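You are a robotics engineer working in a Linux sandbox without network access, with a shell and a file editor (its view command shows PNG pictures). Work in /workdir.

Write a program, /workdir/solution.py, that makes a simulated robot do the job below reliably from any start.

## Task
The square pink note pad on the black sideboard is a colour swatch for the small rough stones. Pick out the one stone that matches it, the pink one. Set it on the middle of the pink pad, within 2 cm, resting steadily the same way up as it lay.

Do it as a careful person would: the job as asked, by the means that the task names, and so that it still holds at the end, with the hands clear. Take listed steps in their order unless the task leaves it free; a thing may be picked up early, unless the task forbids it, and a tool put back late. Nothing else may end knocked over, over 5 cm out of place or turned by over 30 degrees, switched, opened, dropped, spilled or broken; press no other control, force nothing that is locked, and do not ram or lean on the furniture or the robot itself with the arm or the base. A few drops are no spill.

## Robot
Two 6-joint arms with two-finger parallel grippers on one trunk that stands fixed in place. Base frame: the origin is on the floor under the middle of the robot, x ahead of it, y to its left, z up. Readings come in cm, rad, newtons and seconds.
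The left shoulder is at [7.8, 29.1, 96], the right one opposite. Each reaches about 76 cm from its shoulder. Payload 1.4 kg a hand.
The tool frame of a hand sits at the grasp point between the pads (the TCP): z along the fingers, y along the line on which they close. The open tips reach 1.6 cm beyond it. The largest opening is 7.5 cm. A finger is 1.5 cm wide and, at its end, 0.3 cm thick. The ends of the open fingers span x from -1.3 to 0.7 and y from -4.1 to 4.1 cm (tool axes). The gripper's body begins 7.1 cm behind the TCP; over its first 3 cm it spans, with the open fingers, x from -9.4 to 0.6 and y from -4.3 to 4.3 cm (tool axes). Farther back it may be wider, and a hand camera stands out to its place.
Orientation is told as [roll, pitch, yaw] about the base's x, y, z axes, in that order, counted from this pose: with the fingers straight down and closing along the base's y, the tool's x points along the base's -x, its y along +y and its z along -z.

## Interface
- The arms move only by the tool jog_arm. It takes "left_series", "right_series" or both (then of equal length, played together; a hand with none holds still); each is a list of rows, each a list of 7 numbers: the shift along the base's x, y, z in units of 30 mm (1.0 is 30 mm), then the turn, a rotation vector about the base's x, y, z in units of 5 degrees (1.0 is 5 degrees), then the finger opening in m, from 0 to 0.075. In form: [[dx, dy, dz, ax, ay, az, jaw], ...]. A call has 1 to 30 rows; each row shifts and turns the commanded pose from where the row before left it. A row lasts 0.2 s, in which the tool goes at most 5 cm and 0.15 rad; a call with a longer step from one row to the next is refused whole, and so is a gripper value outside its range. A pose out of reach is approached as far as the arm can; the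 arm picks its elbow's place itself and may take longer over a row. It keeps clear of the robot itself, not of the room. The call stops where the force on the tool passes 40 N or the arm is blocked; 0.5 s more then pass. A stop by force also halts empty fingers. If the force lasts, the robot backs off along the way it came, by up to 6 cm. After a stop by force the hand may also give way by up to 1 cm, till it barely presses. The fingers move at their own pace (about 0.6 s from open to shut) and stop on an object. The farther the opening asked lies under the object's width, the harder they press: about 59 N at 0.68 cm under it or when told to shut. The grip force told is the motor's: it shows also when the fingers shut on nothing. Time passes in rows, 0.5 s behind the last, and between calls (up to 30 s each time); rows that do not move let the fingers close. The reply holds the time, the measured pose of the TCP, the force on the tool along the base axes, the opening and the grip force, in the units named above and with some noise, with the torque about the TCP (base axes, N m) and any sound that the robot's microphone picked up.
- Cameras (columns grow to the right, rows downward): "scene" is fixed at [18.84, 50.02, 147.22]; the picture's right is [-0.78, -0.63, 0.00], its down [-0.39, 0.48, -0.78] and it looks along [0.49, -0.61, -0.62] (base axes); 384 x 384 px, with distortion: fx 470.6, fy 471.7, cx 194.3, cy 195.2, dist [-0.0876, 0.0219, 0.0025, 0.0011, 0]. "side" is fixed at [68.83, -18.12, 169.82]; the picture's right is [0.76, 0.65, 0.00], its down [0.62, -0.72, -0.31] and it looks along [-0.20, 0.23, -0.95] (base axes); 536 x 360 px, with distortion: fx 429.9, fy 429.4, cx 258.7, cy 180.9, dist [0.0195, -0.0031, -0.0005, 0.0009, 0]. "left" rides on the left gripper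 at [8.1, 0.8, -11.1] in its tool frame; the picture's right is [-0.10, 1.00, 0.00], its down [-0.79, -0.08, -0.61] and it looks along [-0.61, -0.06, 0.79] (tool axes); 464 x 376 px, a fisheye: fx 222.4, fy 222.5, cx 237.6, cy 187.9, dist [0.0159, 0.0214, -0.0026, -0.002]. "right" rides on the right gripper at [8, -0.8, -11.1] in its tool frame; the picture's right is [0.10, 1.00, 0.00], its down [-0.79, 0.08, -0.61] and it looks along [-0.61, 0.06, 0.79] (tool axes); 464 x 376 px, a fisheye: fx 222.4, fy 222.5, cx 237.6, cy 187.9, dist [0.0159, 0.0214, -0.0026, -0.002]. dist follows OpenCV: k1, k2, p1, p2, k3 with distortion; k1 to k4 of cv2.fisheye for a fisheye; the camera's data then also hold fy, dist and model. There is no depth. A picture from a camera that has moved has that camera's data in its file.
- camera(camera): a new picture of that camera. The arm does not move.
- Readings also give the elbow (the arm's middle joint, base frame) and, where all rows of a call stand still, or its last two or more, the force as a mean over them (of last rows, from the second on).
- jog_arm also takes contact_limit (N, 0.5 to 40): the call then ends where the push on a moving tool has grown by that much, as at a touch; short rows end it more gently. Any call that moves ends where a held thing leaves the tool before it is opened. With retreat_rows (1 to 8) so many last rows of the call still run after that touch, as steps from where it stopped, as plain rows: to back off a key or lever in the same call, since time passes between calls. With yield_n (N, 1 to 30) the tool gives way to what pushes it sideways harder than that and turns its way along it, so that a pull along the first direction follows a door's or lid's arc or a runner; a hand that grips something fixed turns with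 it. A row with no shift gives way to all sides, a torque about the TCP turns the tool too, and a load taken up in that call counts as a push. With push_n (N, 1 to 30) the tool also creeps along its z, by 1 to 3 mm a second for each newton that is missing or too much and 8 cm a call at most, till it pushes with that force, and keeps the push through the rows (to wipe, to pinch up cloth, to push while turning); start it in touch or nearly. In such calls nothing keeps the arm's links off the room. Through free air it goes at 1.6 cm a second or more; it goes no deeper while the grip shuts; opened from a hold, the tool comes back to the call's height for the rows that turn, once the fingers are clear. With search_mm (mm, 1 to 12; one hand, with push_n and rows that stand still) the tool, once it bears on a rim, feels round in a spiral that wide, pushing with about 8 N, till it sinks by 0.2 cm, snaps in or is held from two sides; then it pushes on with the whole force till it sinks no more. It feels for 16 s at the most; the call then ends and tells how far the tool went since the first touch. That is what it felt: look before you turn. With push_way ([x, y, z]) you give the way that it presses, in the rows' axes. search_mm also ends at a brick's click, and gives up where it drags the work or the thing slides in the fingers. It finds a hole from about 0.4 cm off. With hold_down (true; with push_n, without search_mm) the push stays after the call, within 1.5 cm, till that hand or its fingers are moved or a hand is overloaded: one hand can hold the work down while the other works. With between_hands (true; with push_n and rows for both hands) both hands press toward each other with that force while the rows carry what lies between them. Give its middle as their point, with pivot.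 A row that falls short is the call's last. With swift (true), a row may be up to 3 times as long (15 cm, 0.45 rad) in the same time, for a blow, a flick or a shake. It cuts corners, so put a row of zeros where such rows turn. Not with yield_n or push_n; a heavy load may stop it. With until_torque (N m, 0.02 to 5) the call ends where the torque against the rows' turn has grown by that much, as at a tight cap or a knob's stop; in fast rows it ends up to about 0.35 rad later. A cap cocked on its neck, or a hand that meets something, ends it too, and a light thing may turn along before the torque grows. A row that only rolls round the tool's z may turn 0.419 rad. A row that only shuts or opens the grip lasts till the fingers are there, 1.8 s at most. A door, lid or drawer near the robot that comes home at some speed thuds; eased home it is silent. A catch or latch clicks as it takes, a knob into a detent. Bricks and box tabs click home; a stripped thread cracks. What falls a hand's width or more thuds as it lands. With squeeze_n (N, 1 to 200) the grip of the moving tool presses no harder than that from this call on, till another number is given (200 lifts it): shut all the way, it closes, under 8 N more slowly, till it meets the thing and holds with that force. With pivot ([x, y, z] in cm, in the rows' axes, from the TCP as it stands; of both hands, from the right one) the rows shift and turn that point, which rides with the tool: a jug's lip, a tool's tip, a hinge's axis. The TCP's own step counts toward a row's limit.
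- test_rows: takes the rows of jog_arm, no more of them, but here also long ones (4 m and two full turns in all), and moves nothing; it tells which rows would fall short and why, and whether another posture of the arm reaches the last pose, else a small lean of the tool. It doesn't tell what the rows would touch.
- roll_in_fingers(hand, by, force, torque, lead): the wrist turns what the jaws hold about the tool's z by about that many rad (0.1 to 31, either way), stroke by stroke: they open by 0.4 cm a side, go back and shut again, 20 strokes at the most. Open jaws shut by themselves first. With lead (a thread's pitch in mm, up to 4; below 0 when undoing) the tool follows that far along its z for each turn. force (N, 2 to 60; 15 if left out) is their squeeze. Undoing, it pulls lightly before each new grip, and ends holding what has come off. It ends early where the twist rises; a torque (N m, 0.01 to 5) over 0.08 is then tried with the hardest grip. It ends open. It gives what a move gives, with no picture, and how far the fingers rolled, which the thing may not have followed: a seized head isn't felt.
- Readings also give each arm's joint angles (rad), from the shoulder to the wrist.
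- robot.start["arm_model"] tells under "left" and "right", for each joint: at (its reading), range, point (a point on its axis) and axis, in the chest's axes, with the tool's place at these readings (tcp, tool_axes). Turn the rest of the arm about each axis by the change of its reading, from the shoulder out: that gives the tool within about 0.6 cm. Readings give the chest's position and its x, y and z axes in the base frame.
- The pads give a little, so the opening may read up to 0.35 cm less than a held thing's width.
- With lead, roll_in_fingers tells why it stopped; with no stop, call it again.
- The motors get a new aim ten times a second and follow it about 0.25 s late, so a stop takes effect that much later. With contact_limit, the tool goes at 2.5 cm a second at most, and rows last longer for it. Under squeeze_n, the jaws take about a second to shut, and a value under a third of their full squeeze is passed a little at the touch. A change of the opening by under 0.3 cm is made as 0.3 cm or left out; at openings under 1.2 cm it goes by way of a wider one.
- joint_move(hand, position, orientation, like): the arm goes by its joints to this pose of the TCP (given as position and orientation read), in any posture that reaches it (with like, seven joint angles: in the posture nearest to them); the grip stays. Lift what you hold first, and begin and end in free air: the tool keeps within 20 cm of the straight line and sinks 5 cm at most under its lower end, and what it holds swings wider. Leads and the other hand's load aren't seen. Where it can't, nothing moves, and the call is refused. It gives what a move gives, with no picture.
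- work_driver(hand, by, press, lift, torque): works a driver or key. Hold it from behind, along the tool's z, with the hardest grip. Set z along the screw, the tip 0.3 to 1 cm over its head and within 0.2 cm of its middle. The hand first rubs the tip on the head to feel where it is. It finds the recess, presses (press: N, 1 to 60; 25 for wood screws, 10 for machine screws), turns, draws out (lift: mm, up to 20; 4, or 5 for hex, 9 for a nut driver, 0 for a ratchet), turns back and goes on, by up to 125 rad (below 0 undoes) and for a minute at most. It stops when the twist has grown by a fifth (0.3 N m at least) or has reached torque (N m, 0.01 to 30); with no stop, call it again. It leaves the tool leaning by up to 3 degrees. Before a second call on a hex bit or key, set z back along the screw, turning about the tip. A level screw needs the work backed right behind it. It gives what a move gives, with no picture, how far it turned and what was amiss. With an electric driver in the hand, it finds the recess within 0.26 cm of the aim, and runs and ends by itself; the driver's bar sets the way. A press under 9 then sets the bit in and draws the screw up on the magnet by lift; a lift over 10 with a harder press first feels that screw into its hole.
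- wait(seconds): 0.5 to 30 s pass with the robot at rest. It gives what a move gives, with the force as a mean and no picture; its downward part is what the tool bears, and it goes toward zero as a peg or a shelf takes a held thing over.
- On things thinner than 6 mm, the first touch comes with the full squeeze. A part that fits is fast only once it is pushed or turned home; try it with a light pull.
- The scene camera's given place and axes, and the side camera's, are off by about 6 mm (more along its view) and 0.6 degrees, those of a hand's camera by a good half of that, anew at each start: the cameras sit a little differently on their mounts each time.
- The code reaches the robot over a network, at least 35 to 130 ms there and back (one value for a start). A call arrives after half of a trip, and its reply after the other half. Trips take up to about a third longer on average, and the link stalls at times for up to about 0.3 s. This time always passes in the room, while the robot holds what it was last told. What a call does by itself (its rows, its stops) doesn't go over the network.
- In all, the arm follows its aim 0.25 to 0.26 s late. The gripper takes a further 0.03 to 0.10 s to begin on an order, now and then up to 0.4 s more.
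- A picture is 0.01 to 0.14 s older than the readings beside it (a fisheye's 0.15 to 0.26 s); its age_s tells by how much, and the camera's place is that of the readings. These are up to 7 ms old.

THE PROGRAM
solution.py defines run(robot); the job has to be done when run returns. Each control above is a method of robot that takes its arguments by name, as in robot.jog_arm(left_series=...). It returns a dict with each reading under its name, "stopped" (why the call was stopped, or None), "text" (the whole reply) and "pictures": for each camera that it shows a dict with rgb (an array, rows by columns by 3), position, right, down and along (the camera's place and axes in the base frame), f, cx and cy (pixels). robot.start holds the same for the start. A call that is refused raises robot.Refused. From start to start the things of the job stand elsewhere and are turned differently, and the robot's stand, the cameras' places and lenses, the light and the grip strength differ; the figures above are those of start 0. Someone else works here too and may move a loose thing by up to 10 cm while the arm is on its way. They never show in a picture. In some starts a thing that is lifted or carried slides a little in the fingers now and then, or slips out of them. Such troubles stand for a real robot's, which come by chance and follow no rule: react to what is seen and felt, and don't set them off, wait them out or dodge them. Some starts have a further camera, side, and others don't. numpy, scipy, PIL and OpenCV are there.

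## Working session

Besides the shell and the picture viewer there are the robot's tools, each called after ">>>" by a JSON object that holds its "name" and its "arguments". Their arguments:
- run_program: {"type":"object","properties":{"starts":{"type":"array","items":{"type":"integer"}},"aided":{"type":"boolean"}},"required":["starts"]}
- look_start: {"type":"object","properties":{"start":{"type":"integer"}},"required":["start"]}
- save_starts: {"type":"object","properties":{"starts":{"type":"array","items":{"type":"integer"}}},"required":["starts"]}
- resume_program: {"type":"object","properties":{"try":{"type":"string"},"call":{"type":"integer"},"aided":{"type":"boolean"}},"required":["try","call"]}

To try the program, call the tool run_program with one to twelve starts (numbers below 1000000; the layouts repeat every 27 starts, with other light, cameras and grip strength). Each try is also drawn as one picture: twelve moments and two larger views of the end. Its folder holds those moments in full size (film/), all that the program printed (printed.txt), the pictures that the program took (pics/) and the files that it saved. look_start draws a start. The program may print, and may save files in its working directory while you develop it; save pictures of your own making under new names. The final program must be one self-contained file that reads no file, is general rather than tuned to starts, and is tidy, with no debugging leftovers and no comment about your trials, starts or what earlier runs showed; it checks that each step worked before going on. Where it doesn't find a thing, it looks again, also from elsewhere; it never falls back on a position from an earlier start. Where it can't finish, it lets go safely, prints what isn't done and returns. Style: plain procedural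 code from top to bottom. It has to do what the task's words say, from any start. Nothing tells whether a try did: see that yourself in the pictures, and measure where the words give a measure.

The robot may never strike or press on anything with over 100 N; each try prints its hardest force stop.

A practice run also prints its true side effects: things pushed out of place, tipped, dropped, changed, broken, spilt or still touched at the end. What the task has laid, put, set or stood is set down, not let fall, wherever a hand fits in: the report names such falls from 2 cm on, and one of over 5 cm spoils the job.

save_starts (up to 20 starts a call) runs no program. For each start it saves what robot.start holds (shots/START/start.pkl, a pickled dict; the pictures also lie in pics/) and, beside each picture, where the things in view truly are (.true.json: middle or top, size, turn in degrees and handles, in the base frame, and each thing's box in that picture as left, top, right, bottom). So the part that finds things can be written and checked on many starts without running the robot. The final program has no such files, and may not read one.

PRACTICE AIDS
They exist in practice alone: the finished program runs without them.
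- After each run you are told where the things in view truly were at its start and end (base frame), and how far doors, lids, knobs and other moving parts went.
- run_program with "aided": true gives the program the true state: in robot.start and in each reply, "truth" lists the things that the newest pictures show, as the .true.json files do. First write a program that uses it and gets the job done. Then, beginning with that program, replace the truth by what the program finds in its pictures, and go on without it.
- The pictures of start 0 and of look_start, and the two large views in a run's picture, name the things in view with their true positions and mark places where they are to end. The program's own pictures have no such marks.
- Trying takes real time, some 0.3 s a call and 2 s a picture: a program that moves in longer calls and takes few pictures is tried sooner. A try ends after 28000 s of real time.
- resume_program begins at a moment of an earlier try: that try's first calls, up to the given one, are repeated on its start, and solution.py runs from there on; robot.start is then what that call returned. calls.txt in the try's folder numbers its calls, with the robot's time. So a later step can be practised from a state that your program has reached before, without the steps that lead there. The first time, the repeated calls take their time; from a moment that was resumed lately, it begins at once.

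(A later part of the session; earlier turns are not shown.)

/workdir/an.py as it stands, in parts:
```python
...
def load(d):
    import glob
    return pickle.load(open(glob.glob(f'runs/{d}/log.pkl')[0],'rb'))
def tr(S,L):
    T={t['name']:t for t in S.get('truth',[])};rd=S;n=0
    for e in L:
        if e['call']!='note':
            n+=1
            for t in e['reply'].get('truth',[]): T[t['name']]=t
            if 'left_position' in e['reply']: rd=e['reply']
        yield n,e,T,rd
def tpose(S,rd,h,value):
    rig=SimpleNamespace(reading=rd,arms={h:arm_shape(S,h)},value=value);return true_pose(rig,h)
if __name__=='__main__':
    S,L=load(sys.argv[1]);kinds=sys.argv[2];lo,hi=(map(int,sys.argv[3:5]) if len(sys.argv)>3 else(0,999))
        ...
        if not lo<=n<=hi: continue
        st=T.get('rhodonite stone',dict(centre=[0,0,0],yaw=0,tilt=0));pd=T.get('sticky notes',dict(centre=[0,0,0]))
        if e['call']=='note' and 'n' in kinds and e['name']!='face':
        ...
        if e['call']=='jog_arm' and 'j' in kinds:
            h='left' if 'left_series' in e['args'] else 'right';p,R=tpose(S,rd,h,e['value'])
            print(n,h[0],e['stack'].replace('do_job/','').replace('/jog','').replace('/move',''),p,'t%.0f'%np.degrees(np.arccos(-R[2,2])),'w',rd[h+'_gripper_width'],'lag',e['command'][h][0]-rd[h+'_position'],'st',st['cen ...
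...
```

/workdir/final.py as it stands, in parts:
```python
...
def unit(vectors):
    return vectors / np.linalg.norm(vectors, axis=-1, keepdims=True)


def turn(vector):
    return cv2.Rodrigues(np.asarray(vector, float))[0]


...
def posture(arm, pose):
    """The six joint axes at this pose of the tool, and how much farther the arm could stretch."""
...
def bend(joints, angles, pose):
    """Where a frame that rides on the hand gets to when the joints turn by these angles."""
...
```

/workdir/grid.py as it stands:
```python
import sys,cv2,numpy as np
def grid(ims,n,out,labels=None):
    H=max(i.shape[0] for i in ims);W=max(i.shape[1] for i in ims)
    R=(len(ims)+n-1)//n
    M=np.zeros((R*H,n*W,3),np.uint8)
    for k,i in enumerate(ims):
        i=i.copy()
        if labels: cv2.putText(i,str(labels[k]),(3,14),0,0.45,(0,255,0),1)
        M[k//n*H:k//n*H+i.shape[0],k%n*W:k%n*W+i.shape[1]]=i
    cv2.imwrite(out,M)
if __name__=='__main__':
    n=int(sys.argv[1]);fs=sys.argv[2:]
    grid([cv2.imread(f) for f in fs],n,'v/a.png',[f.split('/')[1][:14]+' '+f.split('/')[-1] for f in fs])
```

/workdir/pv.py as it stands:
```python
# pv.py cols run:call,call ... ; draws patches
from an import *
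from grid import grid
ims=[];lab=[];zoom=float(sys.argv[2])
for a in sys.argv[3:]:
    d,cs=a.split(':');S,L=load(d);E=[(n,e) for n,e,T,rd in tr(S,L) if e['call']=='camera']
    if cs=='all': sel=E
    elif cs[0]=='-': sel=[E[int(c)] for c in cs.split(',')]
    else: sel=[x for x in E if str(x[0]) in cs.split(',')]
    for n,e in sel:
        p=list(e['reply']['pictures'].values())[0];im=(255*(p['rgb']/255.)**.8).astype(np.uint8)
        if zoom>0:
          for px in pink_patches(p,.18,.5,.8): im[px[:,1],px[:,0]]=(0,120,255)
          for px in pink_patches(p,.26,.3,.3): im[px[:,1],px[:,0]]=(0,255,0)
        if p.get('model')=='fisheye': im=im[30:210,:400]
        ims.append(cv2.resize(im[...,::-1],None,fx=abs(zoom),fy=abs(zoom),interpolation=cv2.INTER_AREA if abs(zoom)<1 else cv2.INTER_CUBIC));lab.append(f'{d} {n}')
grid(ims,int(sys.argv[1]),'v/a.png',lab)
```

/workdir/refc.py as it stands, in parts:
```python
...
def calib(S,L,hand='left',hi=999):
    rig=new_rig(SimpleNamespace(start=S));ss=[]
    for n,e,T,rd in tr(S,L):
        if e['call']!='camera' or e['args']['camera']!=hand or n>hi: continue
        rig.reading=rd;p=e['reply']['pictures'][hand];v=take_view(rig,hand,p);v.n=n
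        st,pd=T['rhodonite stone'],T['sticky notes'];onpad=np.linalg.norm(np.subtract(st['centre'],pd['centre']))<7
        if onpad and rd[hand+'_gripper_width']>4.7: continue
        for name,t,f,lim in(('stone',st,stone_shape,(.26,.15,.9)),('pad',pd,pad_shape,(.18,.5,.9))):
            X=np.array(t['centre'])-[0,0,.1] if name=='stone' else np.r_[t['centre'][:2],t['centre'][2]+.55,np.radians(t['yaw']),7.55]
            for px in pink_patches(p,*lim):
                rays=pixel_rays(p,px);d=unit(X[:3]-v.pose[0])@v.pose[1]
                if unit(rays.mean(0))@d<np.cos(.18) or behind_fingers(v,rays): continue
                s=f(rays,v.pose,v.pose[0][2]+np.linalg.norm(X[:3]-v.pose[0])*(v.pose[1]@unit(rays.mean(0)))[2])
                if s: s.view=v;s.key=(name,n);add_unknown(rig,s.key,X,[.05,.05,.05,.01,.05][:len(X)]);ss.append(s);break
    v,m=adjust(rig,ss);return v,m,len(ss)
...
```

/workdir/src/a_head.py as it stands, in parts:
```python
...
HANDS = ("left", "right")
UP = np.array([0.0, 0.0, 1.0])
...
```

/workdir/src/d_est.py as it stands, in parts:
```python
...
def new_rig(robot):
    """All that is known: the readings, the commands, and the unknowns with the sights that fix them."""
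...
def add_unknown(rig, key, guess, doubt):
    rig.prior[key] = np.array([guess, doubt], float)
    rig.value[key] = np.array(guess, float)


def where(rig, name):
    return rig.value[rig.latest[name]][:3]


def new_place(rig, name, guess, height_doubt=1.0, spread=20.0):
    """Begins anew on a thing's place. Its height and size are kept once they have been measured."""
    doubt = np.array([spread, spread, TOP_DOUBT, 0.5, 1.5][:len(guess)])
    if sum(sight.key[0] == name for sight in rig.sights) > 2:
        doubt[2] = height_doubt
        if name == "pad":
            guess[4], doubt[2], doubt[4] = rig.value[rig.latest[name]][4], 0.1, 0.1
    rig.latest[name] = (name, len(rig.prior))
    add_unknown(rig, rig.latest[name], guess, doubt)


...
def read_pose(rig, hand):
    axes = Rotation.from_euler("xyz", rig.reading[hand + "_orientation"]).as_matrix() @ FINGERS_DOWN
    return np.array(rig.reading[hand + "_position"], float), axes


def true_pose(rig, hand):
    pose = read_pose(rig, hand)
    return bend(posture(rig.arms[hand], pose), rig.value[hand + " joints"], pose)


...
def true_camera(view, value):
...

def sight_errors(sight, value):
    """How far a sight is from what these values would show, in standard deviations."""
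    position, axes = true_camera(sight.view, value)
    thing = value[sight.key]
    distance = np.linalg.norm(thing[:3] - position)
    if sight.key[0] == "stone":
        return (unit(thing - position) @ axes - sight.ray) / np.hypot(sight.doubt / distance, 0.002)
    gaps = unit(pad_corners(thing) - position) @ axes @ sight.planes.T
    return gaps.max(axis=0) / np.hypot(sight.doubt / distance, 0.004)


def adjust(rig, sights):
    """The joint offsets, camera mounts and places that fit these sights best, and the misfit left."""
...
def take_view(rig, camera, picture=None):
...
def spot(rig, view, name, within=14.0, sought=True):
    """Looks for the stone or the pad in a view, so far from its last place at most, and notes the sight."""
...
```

```bash
cd /workdir && cat > t_grip.py <<'E'
from refc import *
np.set_printoptions(precision=1,suppress=True,sign='+')
for a in sys.argv[1:]:
  for f in sorted(glob.glob('runs/'+a)):
    d=f[5:];S,L=load(d);E=[(n,e,dict(T),rd) for n,e,T,rd in tr(S,L) if e['call']!='note'];v=None
    for (n,e,T,rd),(n2,e2,T2,rd2) in zip(E,E[1:]):
        if e2['stack'].endswith('pick/set_jaw/jog') and 'right_series' in e2['args']:
            if v is None: v,m,k=calib(S,L,'right')
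            h='right';p,R=tpose(S,rd,h,v);q,_=tpose(S,rd,h,e['value']);hd=np.arctan2(R[1,2],R[0,2]);Z=turn(UP*hd)
            st=T['rhodonite stone'];X=np.array(st['centre'])
            print(d[:3],d[9:],n,'t%.0f'%np.degrees(np.arccos(-R[2,2])),'ref',(p-X)@Z,'est',(q-e['value'][e['latest']['stone']][:3])@Z,'yaw %4.0f'%((st['yaw']-np.degrees(hd)+180)%360-180),'T%d'%st['tilt'],'w',rd2[h+'_gripper_width'],'mv',np.subtract(T2['rhodonite stone']['centre'],X)@Z,'T%d'%T2['rhodonite stone']['tilt'], 'FAIL' if rd2[h+'_gripper_width']<1.2 else '')
E
(python t_grip.py '024*' > /tmp/g24.txt &) ; python t_grip.py '025*' > /tmp/g25.txt; sleep 20; cat /tmp/g24.txt /tmp/g25.txt
```

```text
024 37 66 t60 ref [+0.2 +0.5 +0.9] est [-0.0 +0.4 +0.9] yaw  167 T0 w 2.91 mv [+0.0 +0.0 +0.0] T2 
024 37 100 t61 ref [+0.7 +0.3 +0.4] est [+0.1 +0.2 +0.9] yaw -116 T69 w 3.1 mv [+0.0 +0.1 +0.0] T69 
024 37 144 t61 ref [-0.0 +0.3 +0.8] est [-0.1 +0.0 +0.9] yaw   66 T0 w 3.3 mv [-0.0 -0.2 +0.0] T0 
024 37 183 t61 ref [-0.3 -0.0 +0.8] est [+0.0 +0.2 +0.7] yaw -132 T117 w 2.11 mv [+0.4 -0.5 +0.5] T102 
024 37 219 t60 ref [-0.2 +0.5 +0.5] est [-0.1 +0.3 +0.8] yaw  -54 T87 w 2.5 mv [+0.1 -0.1 +0.0] T87 
024 37 259 t61 ref [-0.5 +0.5 +0.8] est [-0.0 +0.1 +0.9] yaw   61 T0 w 3.17 mv [+0.0 +0.0 +0.0] T0 
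024 37 294 t60 ref [-0.4 -0.2 +0.7] est [+0.1 +0.1 +1.0] yaw -132 T117 w 2.14 mv [+0.4 -0.7 +0.4] T103 
024 39 71 t63 ref [-0.2 +0.6 +1.8] est [-0.1 +0.1 +0.6] yaw  170 T0 w 2.97 mv [+0.0 +0.0 +0.0] T0 
024 39 109 t63 ref [+0.6 +0.5 +1.3] est [-0.1 +0.1 +0.7] yaw -128 T69 w 1.78 mv [-0.4 -0.1 -0.1] T88 
024 39 152 t63 ref [-0.3 +0.5 +1.8] est [-0.1 +0.1 +0.5] yaw  104 T0 w 2.97 mv [+0.0 +0.0 +0.1] T6 
024 39 190 t63 ref [+0.1 +0.6 +1.3] est [-0.2 +0.1 +0.4] yaw -135 T93 w 3.32 mv [-0.2 +0.1 +0.0] T93 
024 39 228 t64 ref [-0.6 +0.7 +1.8] est [-0.1 +0.2 +0.6] yaw   70 T0 w 3.4 mv [-0.0 -0.1 +0.0] T0 
024 39 274 t64 ref [-0.2 +0.2 +1.7] est [-0.1 -0.0 +0.6] yaw -129 T117 w 1.94 mv [+0.3 -0.5 +0.6] T95 
024 39 320 t64 ref [-0.1 +0.9 +1.5] est [-0.1 +0.0 +0.6] yaw  -54 T87 w 2.46 mv [-0.1 +0.1 +0.0] T87 
024 43 67 t62 ref [-0.9 +0.4 +1.2] est [-0.1 +0.0 +0.5] yaw  163 T0 w 2.98 mv [-0.0 +0.1 +0.0] T0 
024 43 100 t62 ref [+0.2 -0.1 +0.9] est [-0.1 -0.0 +0.8] yaw -155 T87 w 1.9 mv [-0.0 -0.1 +0.1] T90 
024 43 136 t62 ref [-0.8 +0.2 +1.3] est [+0.1 +0.1 +0.7] yaw   90 T0 w 3.49 mv [+0.0 +0.0 +0.0] T0 
024 43 167 t63 ref [+0.1 +0.1 +0.9] est [+0.0 +0.1 +1.0] yaw -111 T69 w 3.2 mv [-0.0 +0.1 +0.0] T69 
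024 43 213 t63 ref [-0.3 +0.1 +1.4] est [+0.2 -0.0 +1.2] yaw   64 T0 w 3.32 mv [-0.0 -0.1 +0.0] T0 
024 43 259 t62 ref [+0.3 -0.6 +1.3] est [+0.1 +0.0 +1.1] yaw  -97 T169 w 3.15 mv [-0.4 -0.8 +0.0] T174 
024 43 299 t63 ref [+0.5 +0.4 +0.9] est [+0.4 +0.1 +1.2] yaw   29 T93 w 1.75 mv [-1.0 +0.4 -0.1] T90 
025 11 92 t50 ref [-1.6 +0.1 +0.4] est [+0.1 +0.2 +0.2] yaw  171 T0 w 0.0 mv [+1.5 -0.7 +0.0] T0 FAIL
025 11 118 t41 ref [-2.5 -0.0 +0.7] est [-0.5 +0.1 +0.0] yaw  153 T0 w 0.0 mv [+0.6 -0.0 +0.0] T0 FAIL
025 11 147 t33 ref [-2.4 -0.3 +1.0] est [-0.6 +0.0 +0.2] yaw  164 T0 w 0.0 mv [+0.6 -0.2 +0.0] T0 FAIL
025 11 173 t50 ref [-1.8 -0.0 +0.5] est [-0.3 +0.3 +0.1] yaw  174 T0 w 0.07 mv [+1.2 +0.2 +0.0] T0 FAIL
025 11 197 t41 ref [-2.0 -0.0 +0.9] est [-0.5 +0.3 +0.2] yaw  179 T0 w 0.0 mv [+2.0 +0.9 -0.6] T69 FAIL
025 45 75 t52 ref [-0.1 +0.3 +0.6] est [-0.1 +0.2 +0.6] yaw  169 T0 w 3.0 mv [+0.0 +0.0 +0.0] T0 
025 46 69 t50 ref [-0.8 +0.2 +0.9] est [-0.1 +0.2 +0.4] yaw  172 T0 w 2.96 mv [-0.0 -0.1 +0.0] T0 
025 46 118 t50 ref [+0.2 +0.0 +0.5] est [+0.0 -0.1 +0.6] yaw -142 T87 w 1.94 mv [-0.2 -0.2 +0.0] T87 
025 46 160 t49 ref [-0.5 +0.4 +1.1] est [-0.4 +0.1 +0.7] yaw   38 T0 w 2.85 mv [-0.0 -0.1 +0.0] T0 
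025 47 76 t51 ref [-0.7 +0.1 +0.6] est [-0.4 +0.1 +0.4] yaw  170 T0 w 2.96 mv [+0.0 +0.1 +0.0] T0 
025 47 123 t51 ref [+1.4 -0.6 +0.3] est [-0.3 +0.1 +0.4] yaw -176 T87 w 1.82 mv [-0.1 -0.4 +0.0] T87 
025 47 163 t50 ref [+0.1 +0.1 +1.0] est [-0.3 +0.0 +1.2] yaw  -26 T0 w 0.0 mv [-0.5 -0.4 +0.0] T0 FAIL
025 47 196 t43 ref [-0.1 +0.3 +1.4] est [-0.2 +0.1 +1.7] yaw  -22 T0 w 0.0 mv [-0.6 -0.3 +0.0] T0 FAIL
025 47 223 t35 ref [-0.5 +0.6 +0.7] est [-0.4 +0.2 +0.8] yaw  -21 T0 w 3.17 mv [+0.1 +0.6 +0.0] T0 
025 48 56 t51 ref [-0.2 -0.1 +0.8] est [-0.3 -0.0 +1.0] yaw  117 T172 w 3.03 mv [+0.0 -0.4 +0.0] T175 
025 48 96 t52 ref [+0.5 -0.2 +0.6] est [+0.6 -0.1 +0.7] yaw  170 T0 w 2.94 mv [+0.4 -0.6 +0.0] T1 
025 48 145 t51 ref [+0.1 +0.1 +0.7] est [+0.2 -0.1 +0.7] yaw  -88 T0 w 3.42 mv [+0.2 -0.3 +0.0] T3 
025 50 156 t52 ref [+0.6 +0.1 +0.8] est [+0.3 +0.0 +1.0] yaw  161 T0 w 0.0 mv [-0.7 +0.0 +0.0] T0 FAIL
025 50 184 t43 ref [+0.0 +0.2 +0.7] est [-0.2 -0.0 +1.1] yaw  164 T0 w 2.72 mv [-0.0 +0.4 +0.0] T0 
025 50 233 t52 ref [+0.8 +0.4 +1.1] est [+0.5 +0.2 +1.5] yaw  -72 T0 w 0.03 mv [-0.4 +0.9 +0.0] T0 FAIL
025 50 262 t44 ref [+0.5 +0.1 +1.0] est [+0.2 -0.0 +1.5] yaw  -59 T0 w 0.08 mv [-0.8 +0.3 +0.0] T0 FAIL
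025 50 293 t35 ref [-0.2 +0.5 +0.5] est [-0.1 +0.2 +0.8] yaw  -29 T0 w 2.63 mv [-0.1 +0.6 +0.0] T0 
025 51 117 t52 ref [-0.3 +0.1 +0.7] est [+0.1 +0.0 +0.8] yaw  160 T0 w 3.08 mv [-0.1 +0.1 +0.0] T0 
025 51 167 t52 ref [+0.3 -0.2 +0.5] est [+0.3 -0.0 +0.7] yaw -138 T87 w 1.86 mv [-0.2 -0.2 +0.1] T87 
025 51 215 t53 ref [+0.1 -0.0 +0.4] est [+0.2 +0.1 +0.8] yaw  111 T59 w 3.52 mv [-0.0 -0.2 +0.0] T59 
025 52 69 t51 ref [+0.8 +0.3 +0.5] est [+0.1 +0.3 +0.6] yaw  164 T0 w 2.78 mv [-0.0 +0.2 +0.0] T0 
025 52 110 t51 ref [+1.0 +0.2 +0.5] est [+0.1 +0.1 +0.7] yaw  -90 T0 w 3.29 mv [-0.1 +0.1 +0.0] T1 
025 52 153 t51 ref [+1.2 -0.2 +0.2] est [+0.1 +0.1 +0.7] yaw   27 T118 w 0.0 mv [-2.2 -0.5 +0.0] T118 FAIL
025 52 177 t43 ref [+1.1 -0.3 +0.4] est [-0.1 -0.0 +1.0] yaw   24 T118 w 0.0 mv [-37.2 +17.7 -78.2] T69 FAIL
```

```bash
cd /workdir && python an.py 025_start47 nj 140 165 | cut -c1-170 | sed 's/transfer\///g'; python an.py 025_start50 nj 212 234 | cut -c1-170| sed 's/transfer\///g'
```

```text
140 r let_go/set_jaw [60.6 -7.4 85.8] t26 w 4.02 lag [-0.2 -0.2 -1.5] st [62.5, -8.8, 84.0] 0  
141 r let_go/rise/settle [61.2 -7.1 92.0] t31 w 4.02 lag [-0.1  0.1 -1.0] st [62.5, -8.8, 84.0] 0  
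142 r survey/measure [ 47.0 -13.0 101.5] t30 w 6.02 lag [-0.2 -0.3 -0.7] st [62.5, -8.8, 84.0] 0  
143    right ('pad', 35) dm 0.3 err [ 0.1 -0.3 -0.7] [7.5] dq [-0.5  0.9 -0.2  0.4 -0.9 -1.5]
143    right ('stone', 36) dm 0.0 err [ 0.5  0.2 -0.8] [] dq [-0.5  0.9 -0.2  0.4 -0.9 -1.5]
144 r survey/measure [ 54.2 -10.0  97.1] t35 w 6.02 lag [ 0.1 -0.3 -1.5] st [62.5, -8.8, 84.0] 0  
145    right ('pad', 35) dm 0.2 err [ 0.1 -0.3 -0.7] [7.5] dq [-0.5  0.9 -0.2  0.4 -0.9 -1.5]
145    right ('stone', 36) dm 0.1 err [ 0.4  0.1 -0.8] [] dq [-0.5  0.9 -0.2  0.4 -0.9 -1.5]
146 r top_face/measure [61.2 -0.2 91.2] t41 w 3.06 lag [-0.2  0.1 -1.9] st [62.5, -8.8, 84.0] 0  
147    right ('pad', 35) dm 0.7 err [ 0.1 -0.3 -0.7] [7.5] dq [-0.5  0.9 -0.1  0.4 -0.9 -1.5]
147    right ('stone', 36) dm 0.8 err [ 0.6  0.1 -0.8] [] dq [-0.5  0.9 -0.2  0.4 -0.9 -1.5]
148 r pick/measure [48.8  1.6 96.3] t30 w 6.05 lag [-0.2 -0.2 -0.4] st [62.5, -8.8, 84.0] 0  
149    right ('stone', 36) dm 0.0 err [ 0.6  0.1 -0.8] [] dq [-0.5  0.9 -0.2  0.4 -0.9 -1.5]
150 r pick/measure [59.1  0.3 92.2] t50 w 6.05 lag [-0.1 -0.4 -2.0] st [62.5, -8.8, 84.0] 0  
151    right ('stone', 36) dm 0.3 err [ 0.6  0.1 -0.9] [] dq [-0.5  0.9 -0.2  0.4 -0.9 -1.5]
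152 r pick/measure [63.2 -8.4 91.8] t50 w 6.05 lag [-0.2 -0.3 -2.1] st [62.5, -8.8, 84.0] 0  
153    right ('stone', 36) dm 0.7 err [ 0.5  0.1 -0.9] [] dq [-0.6  0.9 -0.2  0.5 -1.0 -1.5]
154 r pick/touch_down/settle [63.0 -8.5 87.0] t51 w 6.05 lag [-0.3 -0.3 -2.1] st [62.5, -8.8, 84.0] 0  
155 r pick/touch_down/settle [62.8 -8.7 86.1] t52 w 6.05 lag [-0.2 -0.3 -2.1] st [62.5, -8.8, 84.0] 0  
156 r pick/touch_down [62.6 -8.8 85.3] t51 w 6.05 lag [-0.1 -0.2 -1.8] st [62.5, -8.8, 84.0] 0  
157 r pick/touch_down [62.7 -8.8 85.0] t51 w 6.05 lag [-0.2 -0.2 -1.9] st [62.5, -8.8, 84.0] 0  
158 r pick/touch_down [62.5 -8.8 84.4] t50 w 6.05 lag [-0.2 -0.2 -1.7] st [62.5, -8.8, 84.0] 0  
159 r pick/touch_down [62.5 -8.9 84.1] t50 w 6.05 lag [-0.3 -0.3 -1.9] st [62.5, -8.8, 84.0] 0  
160 r pick/touch_down [62.5 -8.8 83.9] t50 w 6.05 lag [-0.4 -0.3 -2.2] st [62.5, -8.8, 84.0] 0  
161 r pick/touch_down [62.6 -8.8 83.9] t50 w 6.05 lag [-0.6 -0.4 -2.6] st [62.5, -8.8, 84.0] 0  
162 r pick/touch_down [62.8 -8.7 83.9] t51 w 6.05 lag [-0.9 -0.5 -3.0] st [62.5, -8.8, 84.0] 0  
163 r pick/touch_down [62.7 -8.7 84.3] t50 w 6.05 lag [ 0.0  0.0 -0.4] st [62.5, -8.8, 84.0] 0  
164 r pick/set_jaw [63.3 -8.5 85.0] t51 w 0.0 lag [-0.5 -0.2 -1.1] st [62.1, -9.3, 84.0] 0  
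165 r let_go/set_jaw [63.2 -8.6 84.9] t51 w 4.0 lag [-0.4 -0.1 -1.0] st [62.1, -9.3, 84.0] 0  
212    right ('pad', 54) dm 1.3 err [ 0.8 -0.4  0.4] [7.5] dq [-0.5  1.6 -2.0  3.8  0.8 -3.5]
212    right ('stone', 55) dm 3.0 err [ 0.6 -0.1  0.3] [] dq [-0.5  1.6 -2.0  3.8  0.8 -3.5]
213 r pick/measure [50.5 -8.3 96.3] t30 w 6.02 lag [-0.6 -0.3  0.7] st [61.3, -20.0, 84.0] 0  
214    right ('stone', 55) dm 18.4 err [ 0.2  0.1 -0.0] [] dq [-0.3  1.4 -1.7  3.7  1.1 -4.2]
215 r pick/measure [ 59.6 -11.0  91.9] t50 w 6.02 lag [-0.5 -0.4 -0.8] st [61.3, -20.0, 84.0] 0  
216    right ('stone', 55) dm 1.0 err [0.1 0.0 0.1] [] dq [-0.3  1.5 -1.8  3.8  1.2 -4.1]
217 r pick/measure [ 61.9 -19.6  91.5] t50 w 6.02 lag [-0.5 -0.4 -0.8] st [61.3, -20.0, 84.0] 0  
218    right ('stone', 55) dm 1.3 err [ 0.2 -0.1  0.0] [] dq [-0.2  1.5 -1.8  3.8  1.3 -4.0]
219 r pick/touch_down/settle [ 61.8 -19.6  86.7] t52 w 6.02 lag [-0.6 -0.6 -0.9] st [61.3, -20.0, 84.0] 0  
220 r pick/touch_down/settle [ 61.3 -20.2  86.4] t52 w 6.02 lag [-0.3 -0.4  1.1] st [61.3, -20.0, 84.0] 0  
221 r pick/touch_down/settle [ 61.3 -20.2  86.6] t52 w 6.02 lag [-0.3 -0.4  1.1] st [61.3, -20.0, 84.0] 0  
222 r pick/touch_down [ 61.3 -20.1  86.6] t52 w 6.02 lag [-0.3 -0.4  0.7] st [61.3, -20.0, 84.0] 0  
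223 r pick/touch_down [ 61.3 -20.1  86.6] t52 w 6.02 lag [-0.4 -0.4  0.3] st [61.3, -20.0, 84.0] 0  
224 r pick/touch_down [ 61.4 -20.2  86.6] t52 w 6.02 lag [-0.5 -0.4 -0.2] st [61.3, -20.0, 84.0] 0  
225 r pick/touch_down [ 61.4 -20.1  86.6] t52 w 6.02 lag [-0.6 -0.4 -0.6] st [61.3, -20.0, 84.0] 0  
226 r pick/touch_down [ 61.3 -20.1  86.4] t52 w 6.02 lag [-0.6 -0.4 -0.8] st [61.3, -20.0, 84.0] 0  
227 r pick/touch_down [ 61.1 -20.2  85.7] t51 w 6.02 lag [-0.5 -0.4 -0.6] st [61.3, -20.0, 84.0] 0  
228 r pick/touch_down [ 61.0 -20.2  85.2] t51 w 6.02 lag [-0.5 -0.4 -0.6] st [61.3, -20.0, 84.0] 0  
229 r pick/touch_down [ 60.9 -20.2  84.9] t50 w 6.02 lag [-0.5 -0.5 -0.7] st [61.3, -20.0, 84.0] 0  
230 r pick/touch_down [ 61.1 -20.2  84.9] t51 w 6.02 lag [-0.8 -0.5 -1.1] st [61.3, -20.0, 84.0] 0  
231 r pick/touch_down [ 61.3 -20.1  84.8] t51 w 6.02 lag [-1.0 -0.5 -1.6] st [61.3, -20.0, 84.0] 0  
232 r pick/touch_down [ 61.4 -20.1  84.8] t51 w 6.02 lag [-1.3 -0.6 -2.0] st [61.3, -20.0, 84.0] 0  
233 r pick/touch_down [ 62.0 -19.8  85.5] t52 w 6.02 lag [-0.5 -0.3 -0.7] st [61.3, -20.0, 84.0] 0  
234 r pick/set_jaw [ 62.1 -19.9  85.5] t52 w 0.03 lag [-0.6 -0.2 -0.7] st [60.7, -19.2, 84.0] 0  
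```

```bash
cd /workdir && python an.py 025_start45 c | tail -22 | head -12 | cut -c1-90; python an.py 025_start11 c | tail -16 | head -8| cut -c1-90; python an.py 025_start45 j | tail -1 | cut -c1-150;  python an.py 025_start11 j | tail -1 | cut -c1-150
```

```text
65 camera right do_job/transfer/transfer/pick/measure/take_view
79 camera right do_job/transfer/transfer/deliver/take_view
97 camera right do_job/survey/measure/take_view
99 camera right do_job/top_face/measure/take_view
101 camera right do_job/transfer/transfer/pick/measure/take_view
103 camera right do_job/transfer/transfer/pick/measure/take_view
105 camera right do_job/transfer/transfer/pick/measure/search/take_view
107 camera right do_job/transfer/transfer/pick/measure/take_view
109 camera right do_job/transfer/transfer/pick/measure/take_view
111 camera right do_job/transfer/transfer/pick/measure/search/take_view
113 camera right do_job/transfer/transfer/pick/measure/take_view
115 camera right do_job/transfer/transfer/pick/measure/take_view
184 camera right do_job/transfer/transfer/pick/measure/take_view
186 camera right do_job/transfer/transfer/pick/measure/take_view
203 camera right do_job/survey/measure/take_view
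205 camera right do_job/top_face/measure/take_view
207 camera right do_job/transfer/transfer/pick/measure/take_view
209 camera right do_job/transfer/transfer/pick/measure/search/take_view
211 camera right do_job/transfer/transfer/pick/measure/take_view
213 camera right do_job/transfer/transfer/pick/measure/search/take_view
136 r park [ 26.1 -30.0 101.7] t0 w 6.0 lag [-0.2  0.0  0.6] st [60.4, -7.7, 84.0] 0  
230 r park [ 26.3 -29.0 102.3] t3 w 6.0 lag [-0.4 -0.9  0.0] st [67.3, -14.7, 83.4] 69  SHORT
```

```bash
cd /workdir && python pv.py 3 -1.2 025_start45:97,99,101,103,105,109 025_start11:203,205,207 && echo ok
```

```text
ok
```

View /workdir/v/a.png

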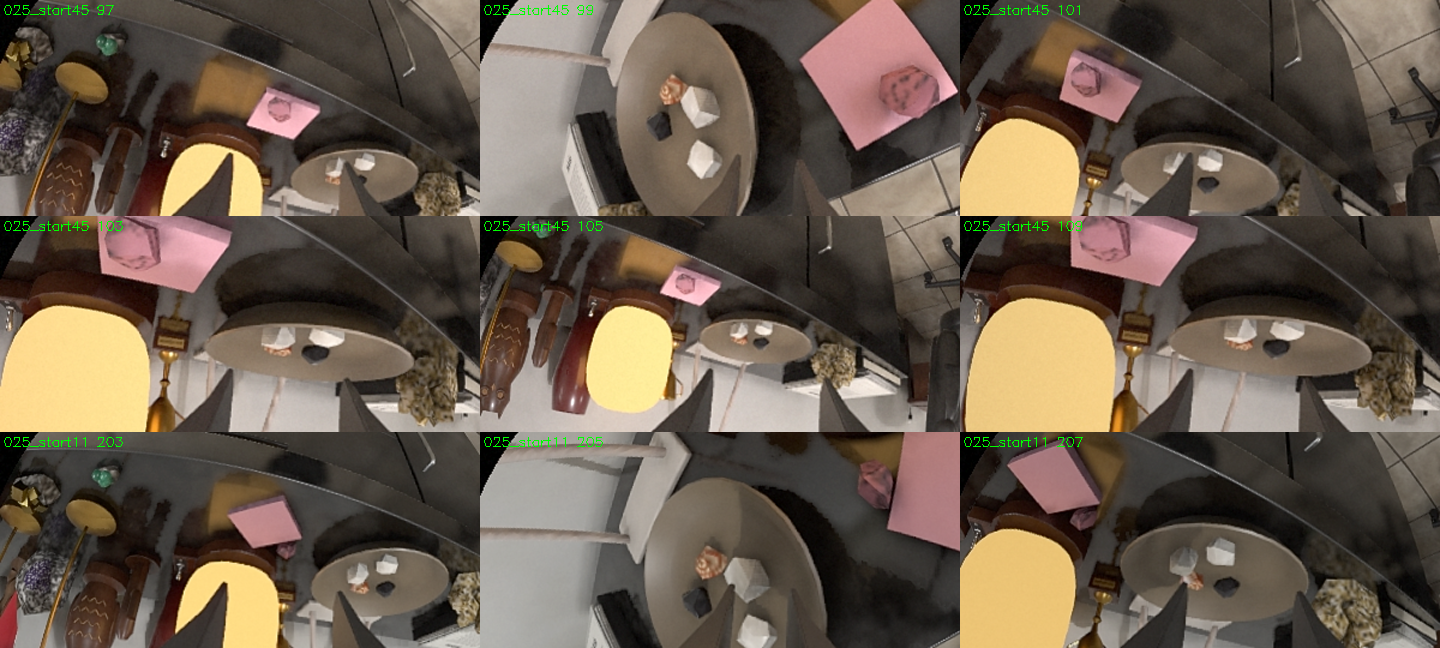

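```bash
cd /workdir && cat > replay.py <<'E'
# replays the logged pictures through the current estimator; prints est-ref of TCP-stone at each pick
import sys,pickle,glob,os
import an
from an import *
from refc import calib
G=an.__dict__
def reference(d,S,L,h):
    f=f'runs/{d}/ref_{h}.pkl'
    if not os.path.exists(f): pickle.dump(calib(S,L,h),open(f,'wb'))
    return pickle.load(open(f,'rb'))[0]
def replay(d,show=False):
    S,L=load(d);rig=new_rig(SimpleNamespace(start=S));out=[]
    for name in ("pad","stone"):
        any(spot(rig,take_view(rig,c,S['pictures'][c]),name) for c in rig.fixed_cameras)
    E=[(n,e,dict(T),rd) for n,e,T,rd in tr(S,L)];seen=dict(rig.latest)
    for i,(n,e,T,rd) in enumerate(E):
        if e['call']=='note':
            if e['name']!='face': seen[e['name']]=e['key']
            continue
        if e['call']=='jog_arm':
            h='left' if 'left_series' in e['args'] else 'right'
            for name in ('pad','stone'):
                if e['latest'][name]!=seen[name]:
                    seen[name]=e['latest'][name]
                    if name=='pad': new_place(rig,'pad',rig.value[rig.latest['pad']].copy(),spread=.5)
                    else:
                        g=e['value'][seen[name]]-e['value'][e['latest']['pad']][:3]+where(rig,'pad')
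                        new_place(rig,'stone',g,0.3 if rd[h+'_gripper_width']>1.2 else .6)
            rig.reading=rd;rig.jaw[h]=100*e['args'][h+'_series'][-1][6]
            nxt=next((x for x in E[i+1:] if x[1]['call']!='note'),None)
            if nxt and nxt[1]['stack'].endswith('pick/set_jaw/jog'):
                p,R=tpose(S,rd,h,reference(d,S,L,h));q,_=true_pose(rig,h);Z=turn(UP*np.arctan2(R[1,2],R[0,2]))
                X=np.array(T['rhodonite stone']['centre'])
                out.append((h,n,((q-where(rig,'stone'))-(p-X))@Z,(q-where(rig,'pad'))[2]-(p[2]-83.05),T['rhodonite stone']['tilt'],rig.value[rig.latest['pad']][4]))
            continue
        cam=e['args']['camera'];view=take_view(rig,cam,e['reply']['pictures'][cam])
        notes=[]
        for x in E[i+1:]:
            if x[1]['call']!='note': break
            if x[1]['name']!='face': notes.append(x[1]['name'])
        for j,name in enumerate(notes):
            sought=len(notes)==1 or ((name=='pad')==('survey' in e['stack'] and E[i-1][1]['call']=='jog_arm' and sum('survey' in x[1].get('stack','') and x[1]['call']=='camera' and x[1]['args']['camera']==cam for x in E[max(0,i-5):i])>0))
            m=rig.misfit;ok=spot(rig,view,name,np.inf if 'search' in e['stack'] else 14,sought)
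            if show: print(n,name,ok,'%.1f'%(rig.misfit-m),rig.value[rig.latest[name]])
        if len(out)>=4: break
    return out
def one(a):
    d,patch=a
    if patch: exec(open(patch).read(),G); globals().update({k:G[k] for k in ('spot','new_place','take_view','new_rig')})
    return d,replay(d)
if __name__=='__main__':
    from multiprocessing import Pool
    patch=sys.argv[1] if sys.argv[1]!='-' else None
    ds=[f[5:] for a in sys.argv[2:] for f in sorted(glob.glob('runs/'+a))]
    A={'left':[],'right':[]}
    for d,out in Pool(2).imap(one,[(d,patch) for d in ds]):
        print(d,' '.join('%s%s'%(o[0][0],o[2][[0,2]]) for o in out),'%.2f'%out[-1][5] if out else '')
        for o in out: A[o[0]].append(np.r_[o[2],o[3]])
    np.set_printoptions(precision=2)
    for h in A:
        if A[h]: print(h,len(A[h]),'mean',np.mean(A[h],0),'sd',np.std(A[h],0))
E
export OMP_NUM_THREADS=1 OPENBLAS_NUM_THREADS=1; time python replay.py - '024*' '025*'
```

```text
024_start37 l[-0.6  0.5] r[-0.3 -0.3] r[-0.7  0.3] r[-0.2 -0.1] 7.46
024_start39 l[-0.2  0.3] r[-0.0 -1.4] r[-0.7 -0.9] r[ 0.2 -1.5] 7.29
024_start43 l[0.1 0.6] r[ 0.7 -0.7] r[-0.3 -0.2] r[ 0.8 -0.6] 7.58
025_start11 l[0.2 0.7] r[ 1.6 -0.2] r[ 1.8 -0.6] r[ 1.7 -0.7] 7.17
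025_start45 l[-0.1  0.2] r[-0.0 -0.0] 7.44
025_start46 l[-0.2  0.3] r[ 0.8 -0.5] r[-0.2  0.0] r[ 0.1 -0.4] 7.23
025_start47 l[-0.1  0.2] r[ 0.3 -0.2] r[-1.7  0.0] r[-0.4  0.2] 7.46
025_start48 l[-0.2  0.2] r[-0.1  0.2] r[0.1 0.1] r[-0.1  0.1] 7.37
025_start50 l[-0.7  0.3] l[-1.3  0.6] l[-1.0  0.5] r[-0.3  0.2] 7.40
025_start51 l[-0.7  0.5] l[-0.8  0.5] r[0.5 0.1] r[0.0 0.2] 7.45
025_start52 l[-0.6  0.4] r[-0.7  0.1] r[-0.9  0.2] r[-1.1  0.4] 7.42
left 14 mean [-0.44  0.00  0.42  0.21] sd [0.42 0.22 0.15 0.13]
right 28 mean [ 0.03 -0.05 -0.22 -0.21] sd [0.80 0.23 0.49 0.46]
real	3m21.241s
user	5m54.103s
sys	0m4.212s
```

```bash
cd /workdir && python - <<'E'
s=open('replay.py').read()
s=s.replace("""                p,R=tpose(S,rd,h,reference(d,S,L,h));q,_=true_pose(rig,h);Z=turn(UP*np.arctan2(R[1,2],R[0,2]))
                X=np.array(T['rhodonite stone']['centre'])
                out.append((h,n,((q-where(rig,'stone'))-(p-X))@Z,(q-where(rig,'pad'))[2]-(p[2]-83.05),T['rhodonite stone']['tilt'],rig.value[rig.latest['pad']][4]))
""","""                out.append(dict(h=h,n=n,pose=read_pose(rig,h),touch=last,k=len(rig.sights),keys=list(rig.prior),latest=dict(rig.latest),T=T,w=nxt[3][h+'_gripper_width']))
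            last=read_pose(rig,h)
""").replace("""            if show:""","""            if ok: rig.sights[-1].T=T
            if show:""").replace("if len(out)>=4: break","if len(out)>=5: break").replace("    return out\n","    for s in rig.sights: s.view.picture=None\n    rig.robot=rig.reading=None\n    pickle.dump((rig,out),open(f'runs/{d}/sights.pkl','wb'))\n")
s=s[:s.index("def one(a)")]+"""
if __name__=='__main__':
    from multiprocessing import Pool
    Pool(2).map(replay,[f[5:] for a in sys.argv[1:] for f in sorted(glob.glob('runs/'+a))],1)
"""
open('replay.py','w').write(s)
E
export OMP_NUM_THREADS=1 OPENBLAS_NUM_THREADS=1; time python replay.py '024*' '025*'
cat > t_var.py <<'E'
import an,glob,os,copy
from an import *
G=an.__dict__;base=G['sight_errors']
OPT=dict(lat=.3,ver=.3,size=None,touch=False)
def errs(s,value):
    if hasattr(s,'touch'):
        p,R=bend(s.joints,value[s.h+' joints'],s.touch);return np.array([((p+R@[.7,0,1.6])[2]-value[s.key][2])/.2])
    if s.key[0]=='stone' and s.doubt>.2:
        p,R=true_camera(s.view,value);t=value[s.key];d=np.linalg.norm(t-p);e=unit(t-p)@R-s.ray
        sw=unit(np.cross(s.ray,UP@R));up=np.cross(sw,s.ray)
        return np.array([e@sw/np.hypot(OPT['lat']/d,.002),e@up/np.hypot(OPT['ver']/d,.002)])
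    return base(s,value)
G['sight_errors']=errs
def touch(rig,o): return SimpleNamespace(touch=o['touch'],h=o['h'],joints=posture(rig.arms[o['h']],o['touch']),key=o['latest']['pad'])
def onpad(o): return np.linalg.norm(np.subtract(o['T']['rhodonite stone']['centre'],o['T']['sticky notes']['centre'])[:2])<2.6
def ref(d):
    f=f'runs/{d}/ref2.pkl'
    if os.path.exists(f): return pickle.load(open(f,'rb'))
    rig,out=pickle.load(open(f'runs/{d}/sights.pkl','rb'));old=dict(OPT);OPT.update(lat=.15,ver=.35)
    ss=[s for s in rig.sights if hasattr(s,'T')]
    for s in ss:
        if s.key[0]=='stone': add_unknown(rig,s.key,np.array(s.T['rhodonite stone']['centre'])-[0,0,.1],[.07]*3)
        else: t=s.T['sticky notes'];add_unknown(rig,s.key,np.r_[t['centre'][:2],83.05,rig.value[s.key][3],7.5],[.05,.05,.05,.1,.1])
    v,m=adjust(rig,ss+[touch(rig,o) for o in out if onpad(o)]);OPT.update(old);pickle.dump(v,open(f,'wb'));print(d,'ref misfit %.0f/%d'%(m,len(ss)),[round(x[4],2) for k,x in v.items() if k[0]=='pad'][:3]);return v
def one(a):
    d,opt=a;v0=ref(d);OPT.update(opt);rig,out=pickle.load(open(f'runs/{d}/sights.pkl','rb'));P=rig.prior;res=[]
    for o in out:
        rig.prior={k:P[k].copy() for k in o['keys']};h=o['h']
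        if OPT['size']:
            for k,p in rig.prior.items():
                if k[0]=='pad': p[:,4]=OPT['size']
        v,m=adjust(rig,rig.sights[:o['k']]+([touch(rig,o)] if OPT['touch'] and onpad(o) else []))
        J=posture(rig.arms[h],o['pose']);p,R=bend(J,v0[h+' joints'],o['pose']);q,_=bend(J,v[h+' joints'],o['pose']);Z=turn(UP*np.arctan2(R[1,2],R[0,2]))
        X=np.array(o['T']['rhodonite stone']['centre'])-[0,0,.1];res.append((h,((q-v[o['latest']['stone']])-(p-X))@Z,(p-X)@Z,o['w']))
    return res
if __name__=='__main__':
    from multiprocessing import Pool
    ds=[f[5:] for a in sys.argv[1].split(',') for f in sorted(glob.glob('runs/'+a))];P=Pool(2)
    for i,a in enumerate(sys.argv[2:]):
        opt=dict(OPT);opt.update(eval('dict(%s)'%a));R=P.map(one,[(d,opt) for d in ds],1);print(a)
        if i==0:
            for d,r in zip(ds,R): print(d,' '.join('%s%s%s'%(x[0][0],x[2][[0,2]],'F' if x[3]<1.2 else '') for x in r))
        np.set_printoptions(precision=2)
        for h in HANDS:
            A=np.array([x[1] for r in R for x in r if x[0]==h]);print('  ',h,len(A),'mean',A.mean(0),'sd',A.std(0),'fw range %.1f %.1f'%(A[:,0].min(),A[:,0].max()))
E
time python t_var.py '024*,025*' '' 'lat=.15,ver=.35' 'lat=.15,ver=.35,size=(7.5,.1)'
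```

```text
024_start37 l[0.3 0.3] r[0.3 0.8] r[0.7 0.3] r[-0.0  0.7] r[-0.3  0.6]
024_start39 l[0.1 0.6] r[-0.3  0.7] r[0.5 0.2] r[-0.4  0.7] r[-0.1  0.2]
024_start43 l[0.2 0.8] r[-0.9  0.7] r[0.3 0.4] r[-0.8  0.7] r[0.1 0.4]
025_start11 l[0.1 0.4] r[-0.9  0.6]F r[-1.7  0.8]F r[-1.5  1.0]F r[-1.1  0.8]F
025_start45 l[0.1 0.5] r[-0.3  0.9]
025_start46 l[0.1 0.2] r[-0.3  0.8] r[0.8 0.4] r[0.1 0.9]
025_start47 l[0.1 0.5] r[-0.5  0.8] r[1.6 0.5] r[0.3 1.1]F r[0.1 1.6]F
025_start48 l[0.0 0.2] r[-0.1  1.0] r[0.5 0.7] r[0.1 0.9]
025_start50 l[0.7 0.2] l[1.7 0.1] l[1.1 0.2] r[0.5 1.0]F r[-0.1  1.0]
025_start51 l[1.5 0.1] l[0.6 0.1] r[0.1 0.8] r[0.7 0.5] r[0.4 0.4]
025_start52 l[0.6 0.2] r[0.3 0.8] r[0.5 0.8] r[0.6 0.6]F r[0.6 0.7]F
   left 14 mean [-0.41  0.02  0.36] sd [0.39 0.23 0.16] fw range -1.2 0.1
   right 36 mean [-0.08  0.01 -0.08] sd [0.57 0.20 0.29] fw range -1.9 1.1
lat=.15,ver=.35
   left 14 mean [-0.41  0.02  0.36] sd [0.39 0.23 0.16] fw range -1.2 0.1
   right 36 mean [-0.05  0.02 -0.07] sd [0.55 0.19 0.29] fw range -1.8 0.9
lat=.15,ver=.35,size=(7.5,.1)
   left 14 mean [-0.43  0.02  0.37] sd [0.39 0.23 0.15] fw range -1.2 0.2
   right 36 mean [-0.06  0.03 -0.04] sd [0.54 0.19 0.27] fw range -1.8 0.9
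024_start39 ref misfit 271/47 [np.float64(7.38)]
025_start11 ref misfit 123/52 [np.float64(7.47), np.float64(7.4), np.float64(7.41)]
025_start46 ref misfit 272/48 [np.float64(7.51), np.float64(7.46), np.float64(7.38)]
025_start48 ref misfit 143/46 [np.float64(7.48), np.float64(7.39), np.float64(7.48)]
025_start51 ref misfit 154/55 [np.float64(7.46), np.float64(7.45), np.float64(7.47)]
024_start37 ref misfit 69/47 [np.float64(7.49)]
024_start43 ref misfit 155/51 [np.float64(7.53)]
025_start45 ref misfit 96/41 [np.float64(7.42), np.float64(7.54), np.float64(7.53)]
025_start47 ref misfit 61/55 [np.float64(7.47), np.float64(7.47), np.float64(7.48)]
025_start50 ref misfit 138/56 [np.float64(7.43), np.float64(7.46), np.float64(7.55)]
025_start52 ref misfit 78/48 [np.float64(7.44), np.float64(7.5), np.float64(7.53)]
real	3m51.999s
user	7m3.980s
sys	0m4.241s

real	1m26.979s
user	2m39.199s
sys	0m0.127s
```

```bash
cd /workdir && grep -l "LOST" runs/*/printed.txt | tr '\n' ' ' | sed 's/runs\///g; s/\/printed.txt//g'; echo; ls runs | grep -E "start(48|50|51)$" | tr '\n' ' '; echo; cat lost.py; python lost.py '02[015]*' | cut -c1-220
```

```text
015_start26 018_start19 018_start26 019_start11 019_start26 019_start27 020_start19 020_start35 021_start40 022_start44 025_start48 025_start50 025_start51 
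025_start48 025_start50 025_start51 
# all holds of the given runs: how long, how far, and how they ended
from an import *
import glob
for a in sys.argv[1:]:
  for f in sorted(glob.glob('runs/'+a)):
    d=f[5:]
    try: S,L=load(d)
    except Exception: continue
    hold=None;out=[]
    for n,e,T,rd in tr(S,L):
        if e['call']!='jog_arm' or 'rhodonite stone' not in T: continue
        h='left' if 'left_series' in e['args'] else 'right';st=T['rhodonite stone'];jaw=e['args'][h+'_series'][-1][-1];w=rd[h+'_gripper_width']
        if jaw==0 and hold is None and w>1.2 and 'pick' in e['stack']: hold=(n,rd['clock'],np.array(st['centre']),w,rd[h+'_gripper_force'])
        elif hold and (jaw>0 or 'left the tool' in (rd['stopped'] or '')):
            if jaw==0: out.append('%s LOST call %d after %.1fs w0 %.2f F %.0f from %s to %s tilt %d in %s'%(h,n,rd['clock']-hold[1],hold[3],hold[4],hold[2],np.array(st['centre']),st['tilt'],e['stack'].split('/')[3:-1]))
            else: out.append('ok %.0fs'%(rd['clock']-hold[1]))
            hold=None
    if any('LOST' in o for o in out) or len(sys.argv)<2: print(d,*out,sep='\n   ')
020_start19
   left LOST call 24 after 6.5s w0 2.77 F 26 from [66.5 16.0 83.6] to [63.3  8.3 83.6] tilt 117 in ['settle', 'move']
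   left LOST call 64 after 1.9s w0 1.89 F 27 from [63.6  8.2 84.1] to [65.4  8.7 83.7] tilt 122 in ['rise', 'settle', 'move']
   left LOST call 113 after 2.1s w0 2.66 F 27 from [64.9  8.7 83.6] to [66.3  9.8 83.5] tilt 169 in ['rise', 'settle', 'move']
   ok 46s
   ok 29s
020_start35
   left LOST call 27 after 6.3s w0 2.83 F 29 from [51.5 15.9 83.6] to [55.6 12.1 83.5] tilt 0 in ['settle', 'move']
   ok 35s
021_start40
   left LOST call 25 after 6.0s w0 2.70 F 14 from [66.3 11.2 83.5] to [70.6  5.4 83.5] tilt 172 in ['settle', 'move']
   ok 33s
025_start48
   left LOST call 26 after 6.8s w0 2.82 F 10 from [61.2 10.8 83.5] to [58.1 -8.0 83.0] tilt 172 in ['deliver', 'settle', 'move']
   ok 30s
   ok 31s
   ok 28s
025_start50
   left LOST call 25 after 2.3s w0 2.83 F 15 from [66.1  6.1 83.5] to [66.2  5.8 83.5] tilt 0 in ['deliver', 'rise', 'settle', 'move']
   left LOST call 64 after 2.2s w0 2.41 F 10 from [66.1  6.0 83.6] to [65.9  6.1 83.5] tilt 0 in ['deliver', 'rise', 'settle', 'move']
   ok 39s
   ok 37s
   right LOST call 297 after 4.2s w0 2.63 F 11 from [ 59.7 -18.5  84.0] to [ 57.4 -17.4  84.0] tilt 0 in ['deliver', 'rise', 'settle', 'move']
025_start51
   left LOST call 37 after 1.3s w0 1.79 F 10 from [66.0  6.3 83.6] to [66.1  6.6 83.5] tilt 0 in ['deliver', 'rise', 'settle', 'move']
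   ok 29s
   ok 35s
   ok 32s
   ok 41s
```

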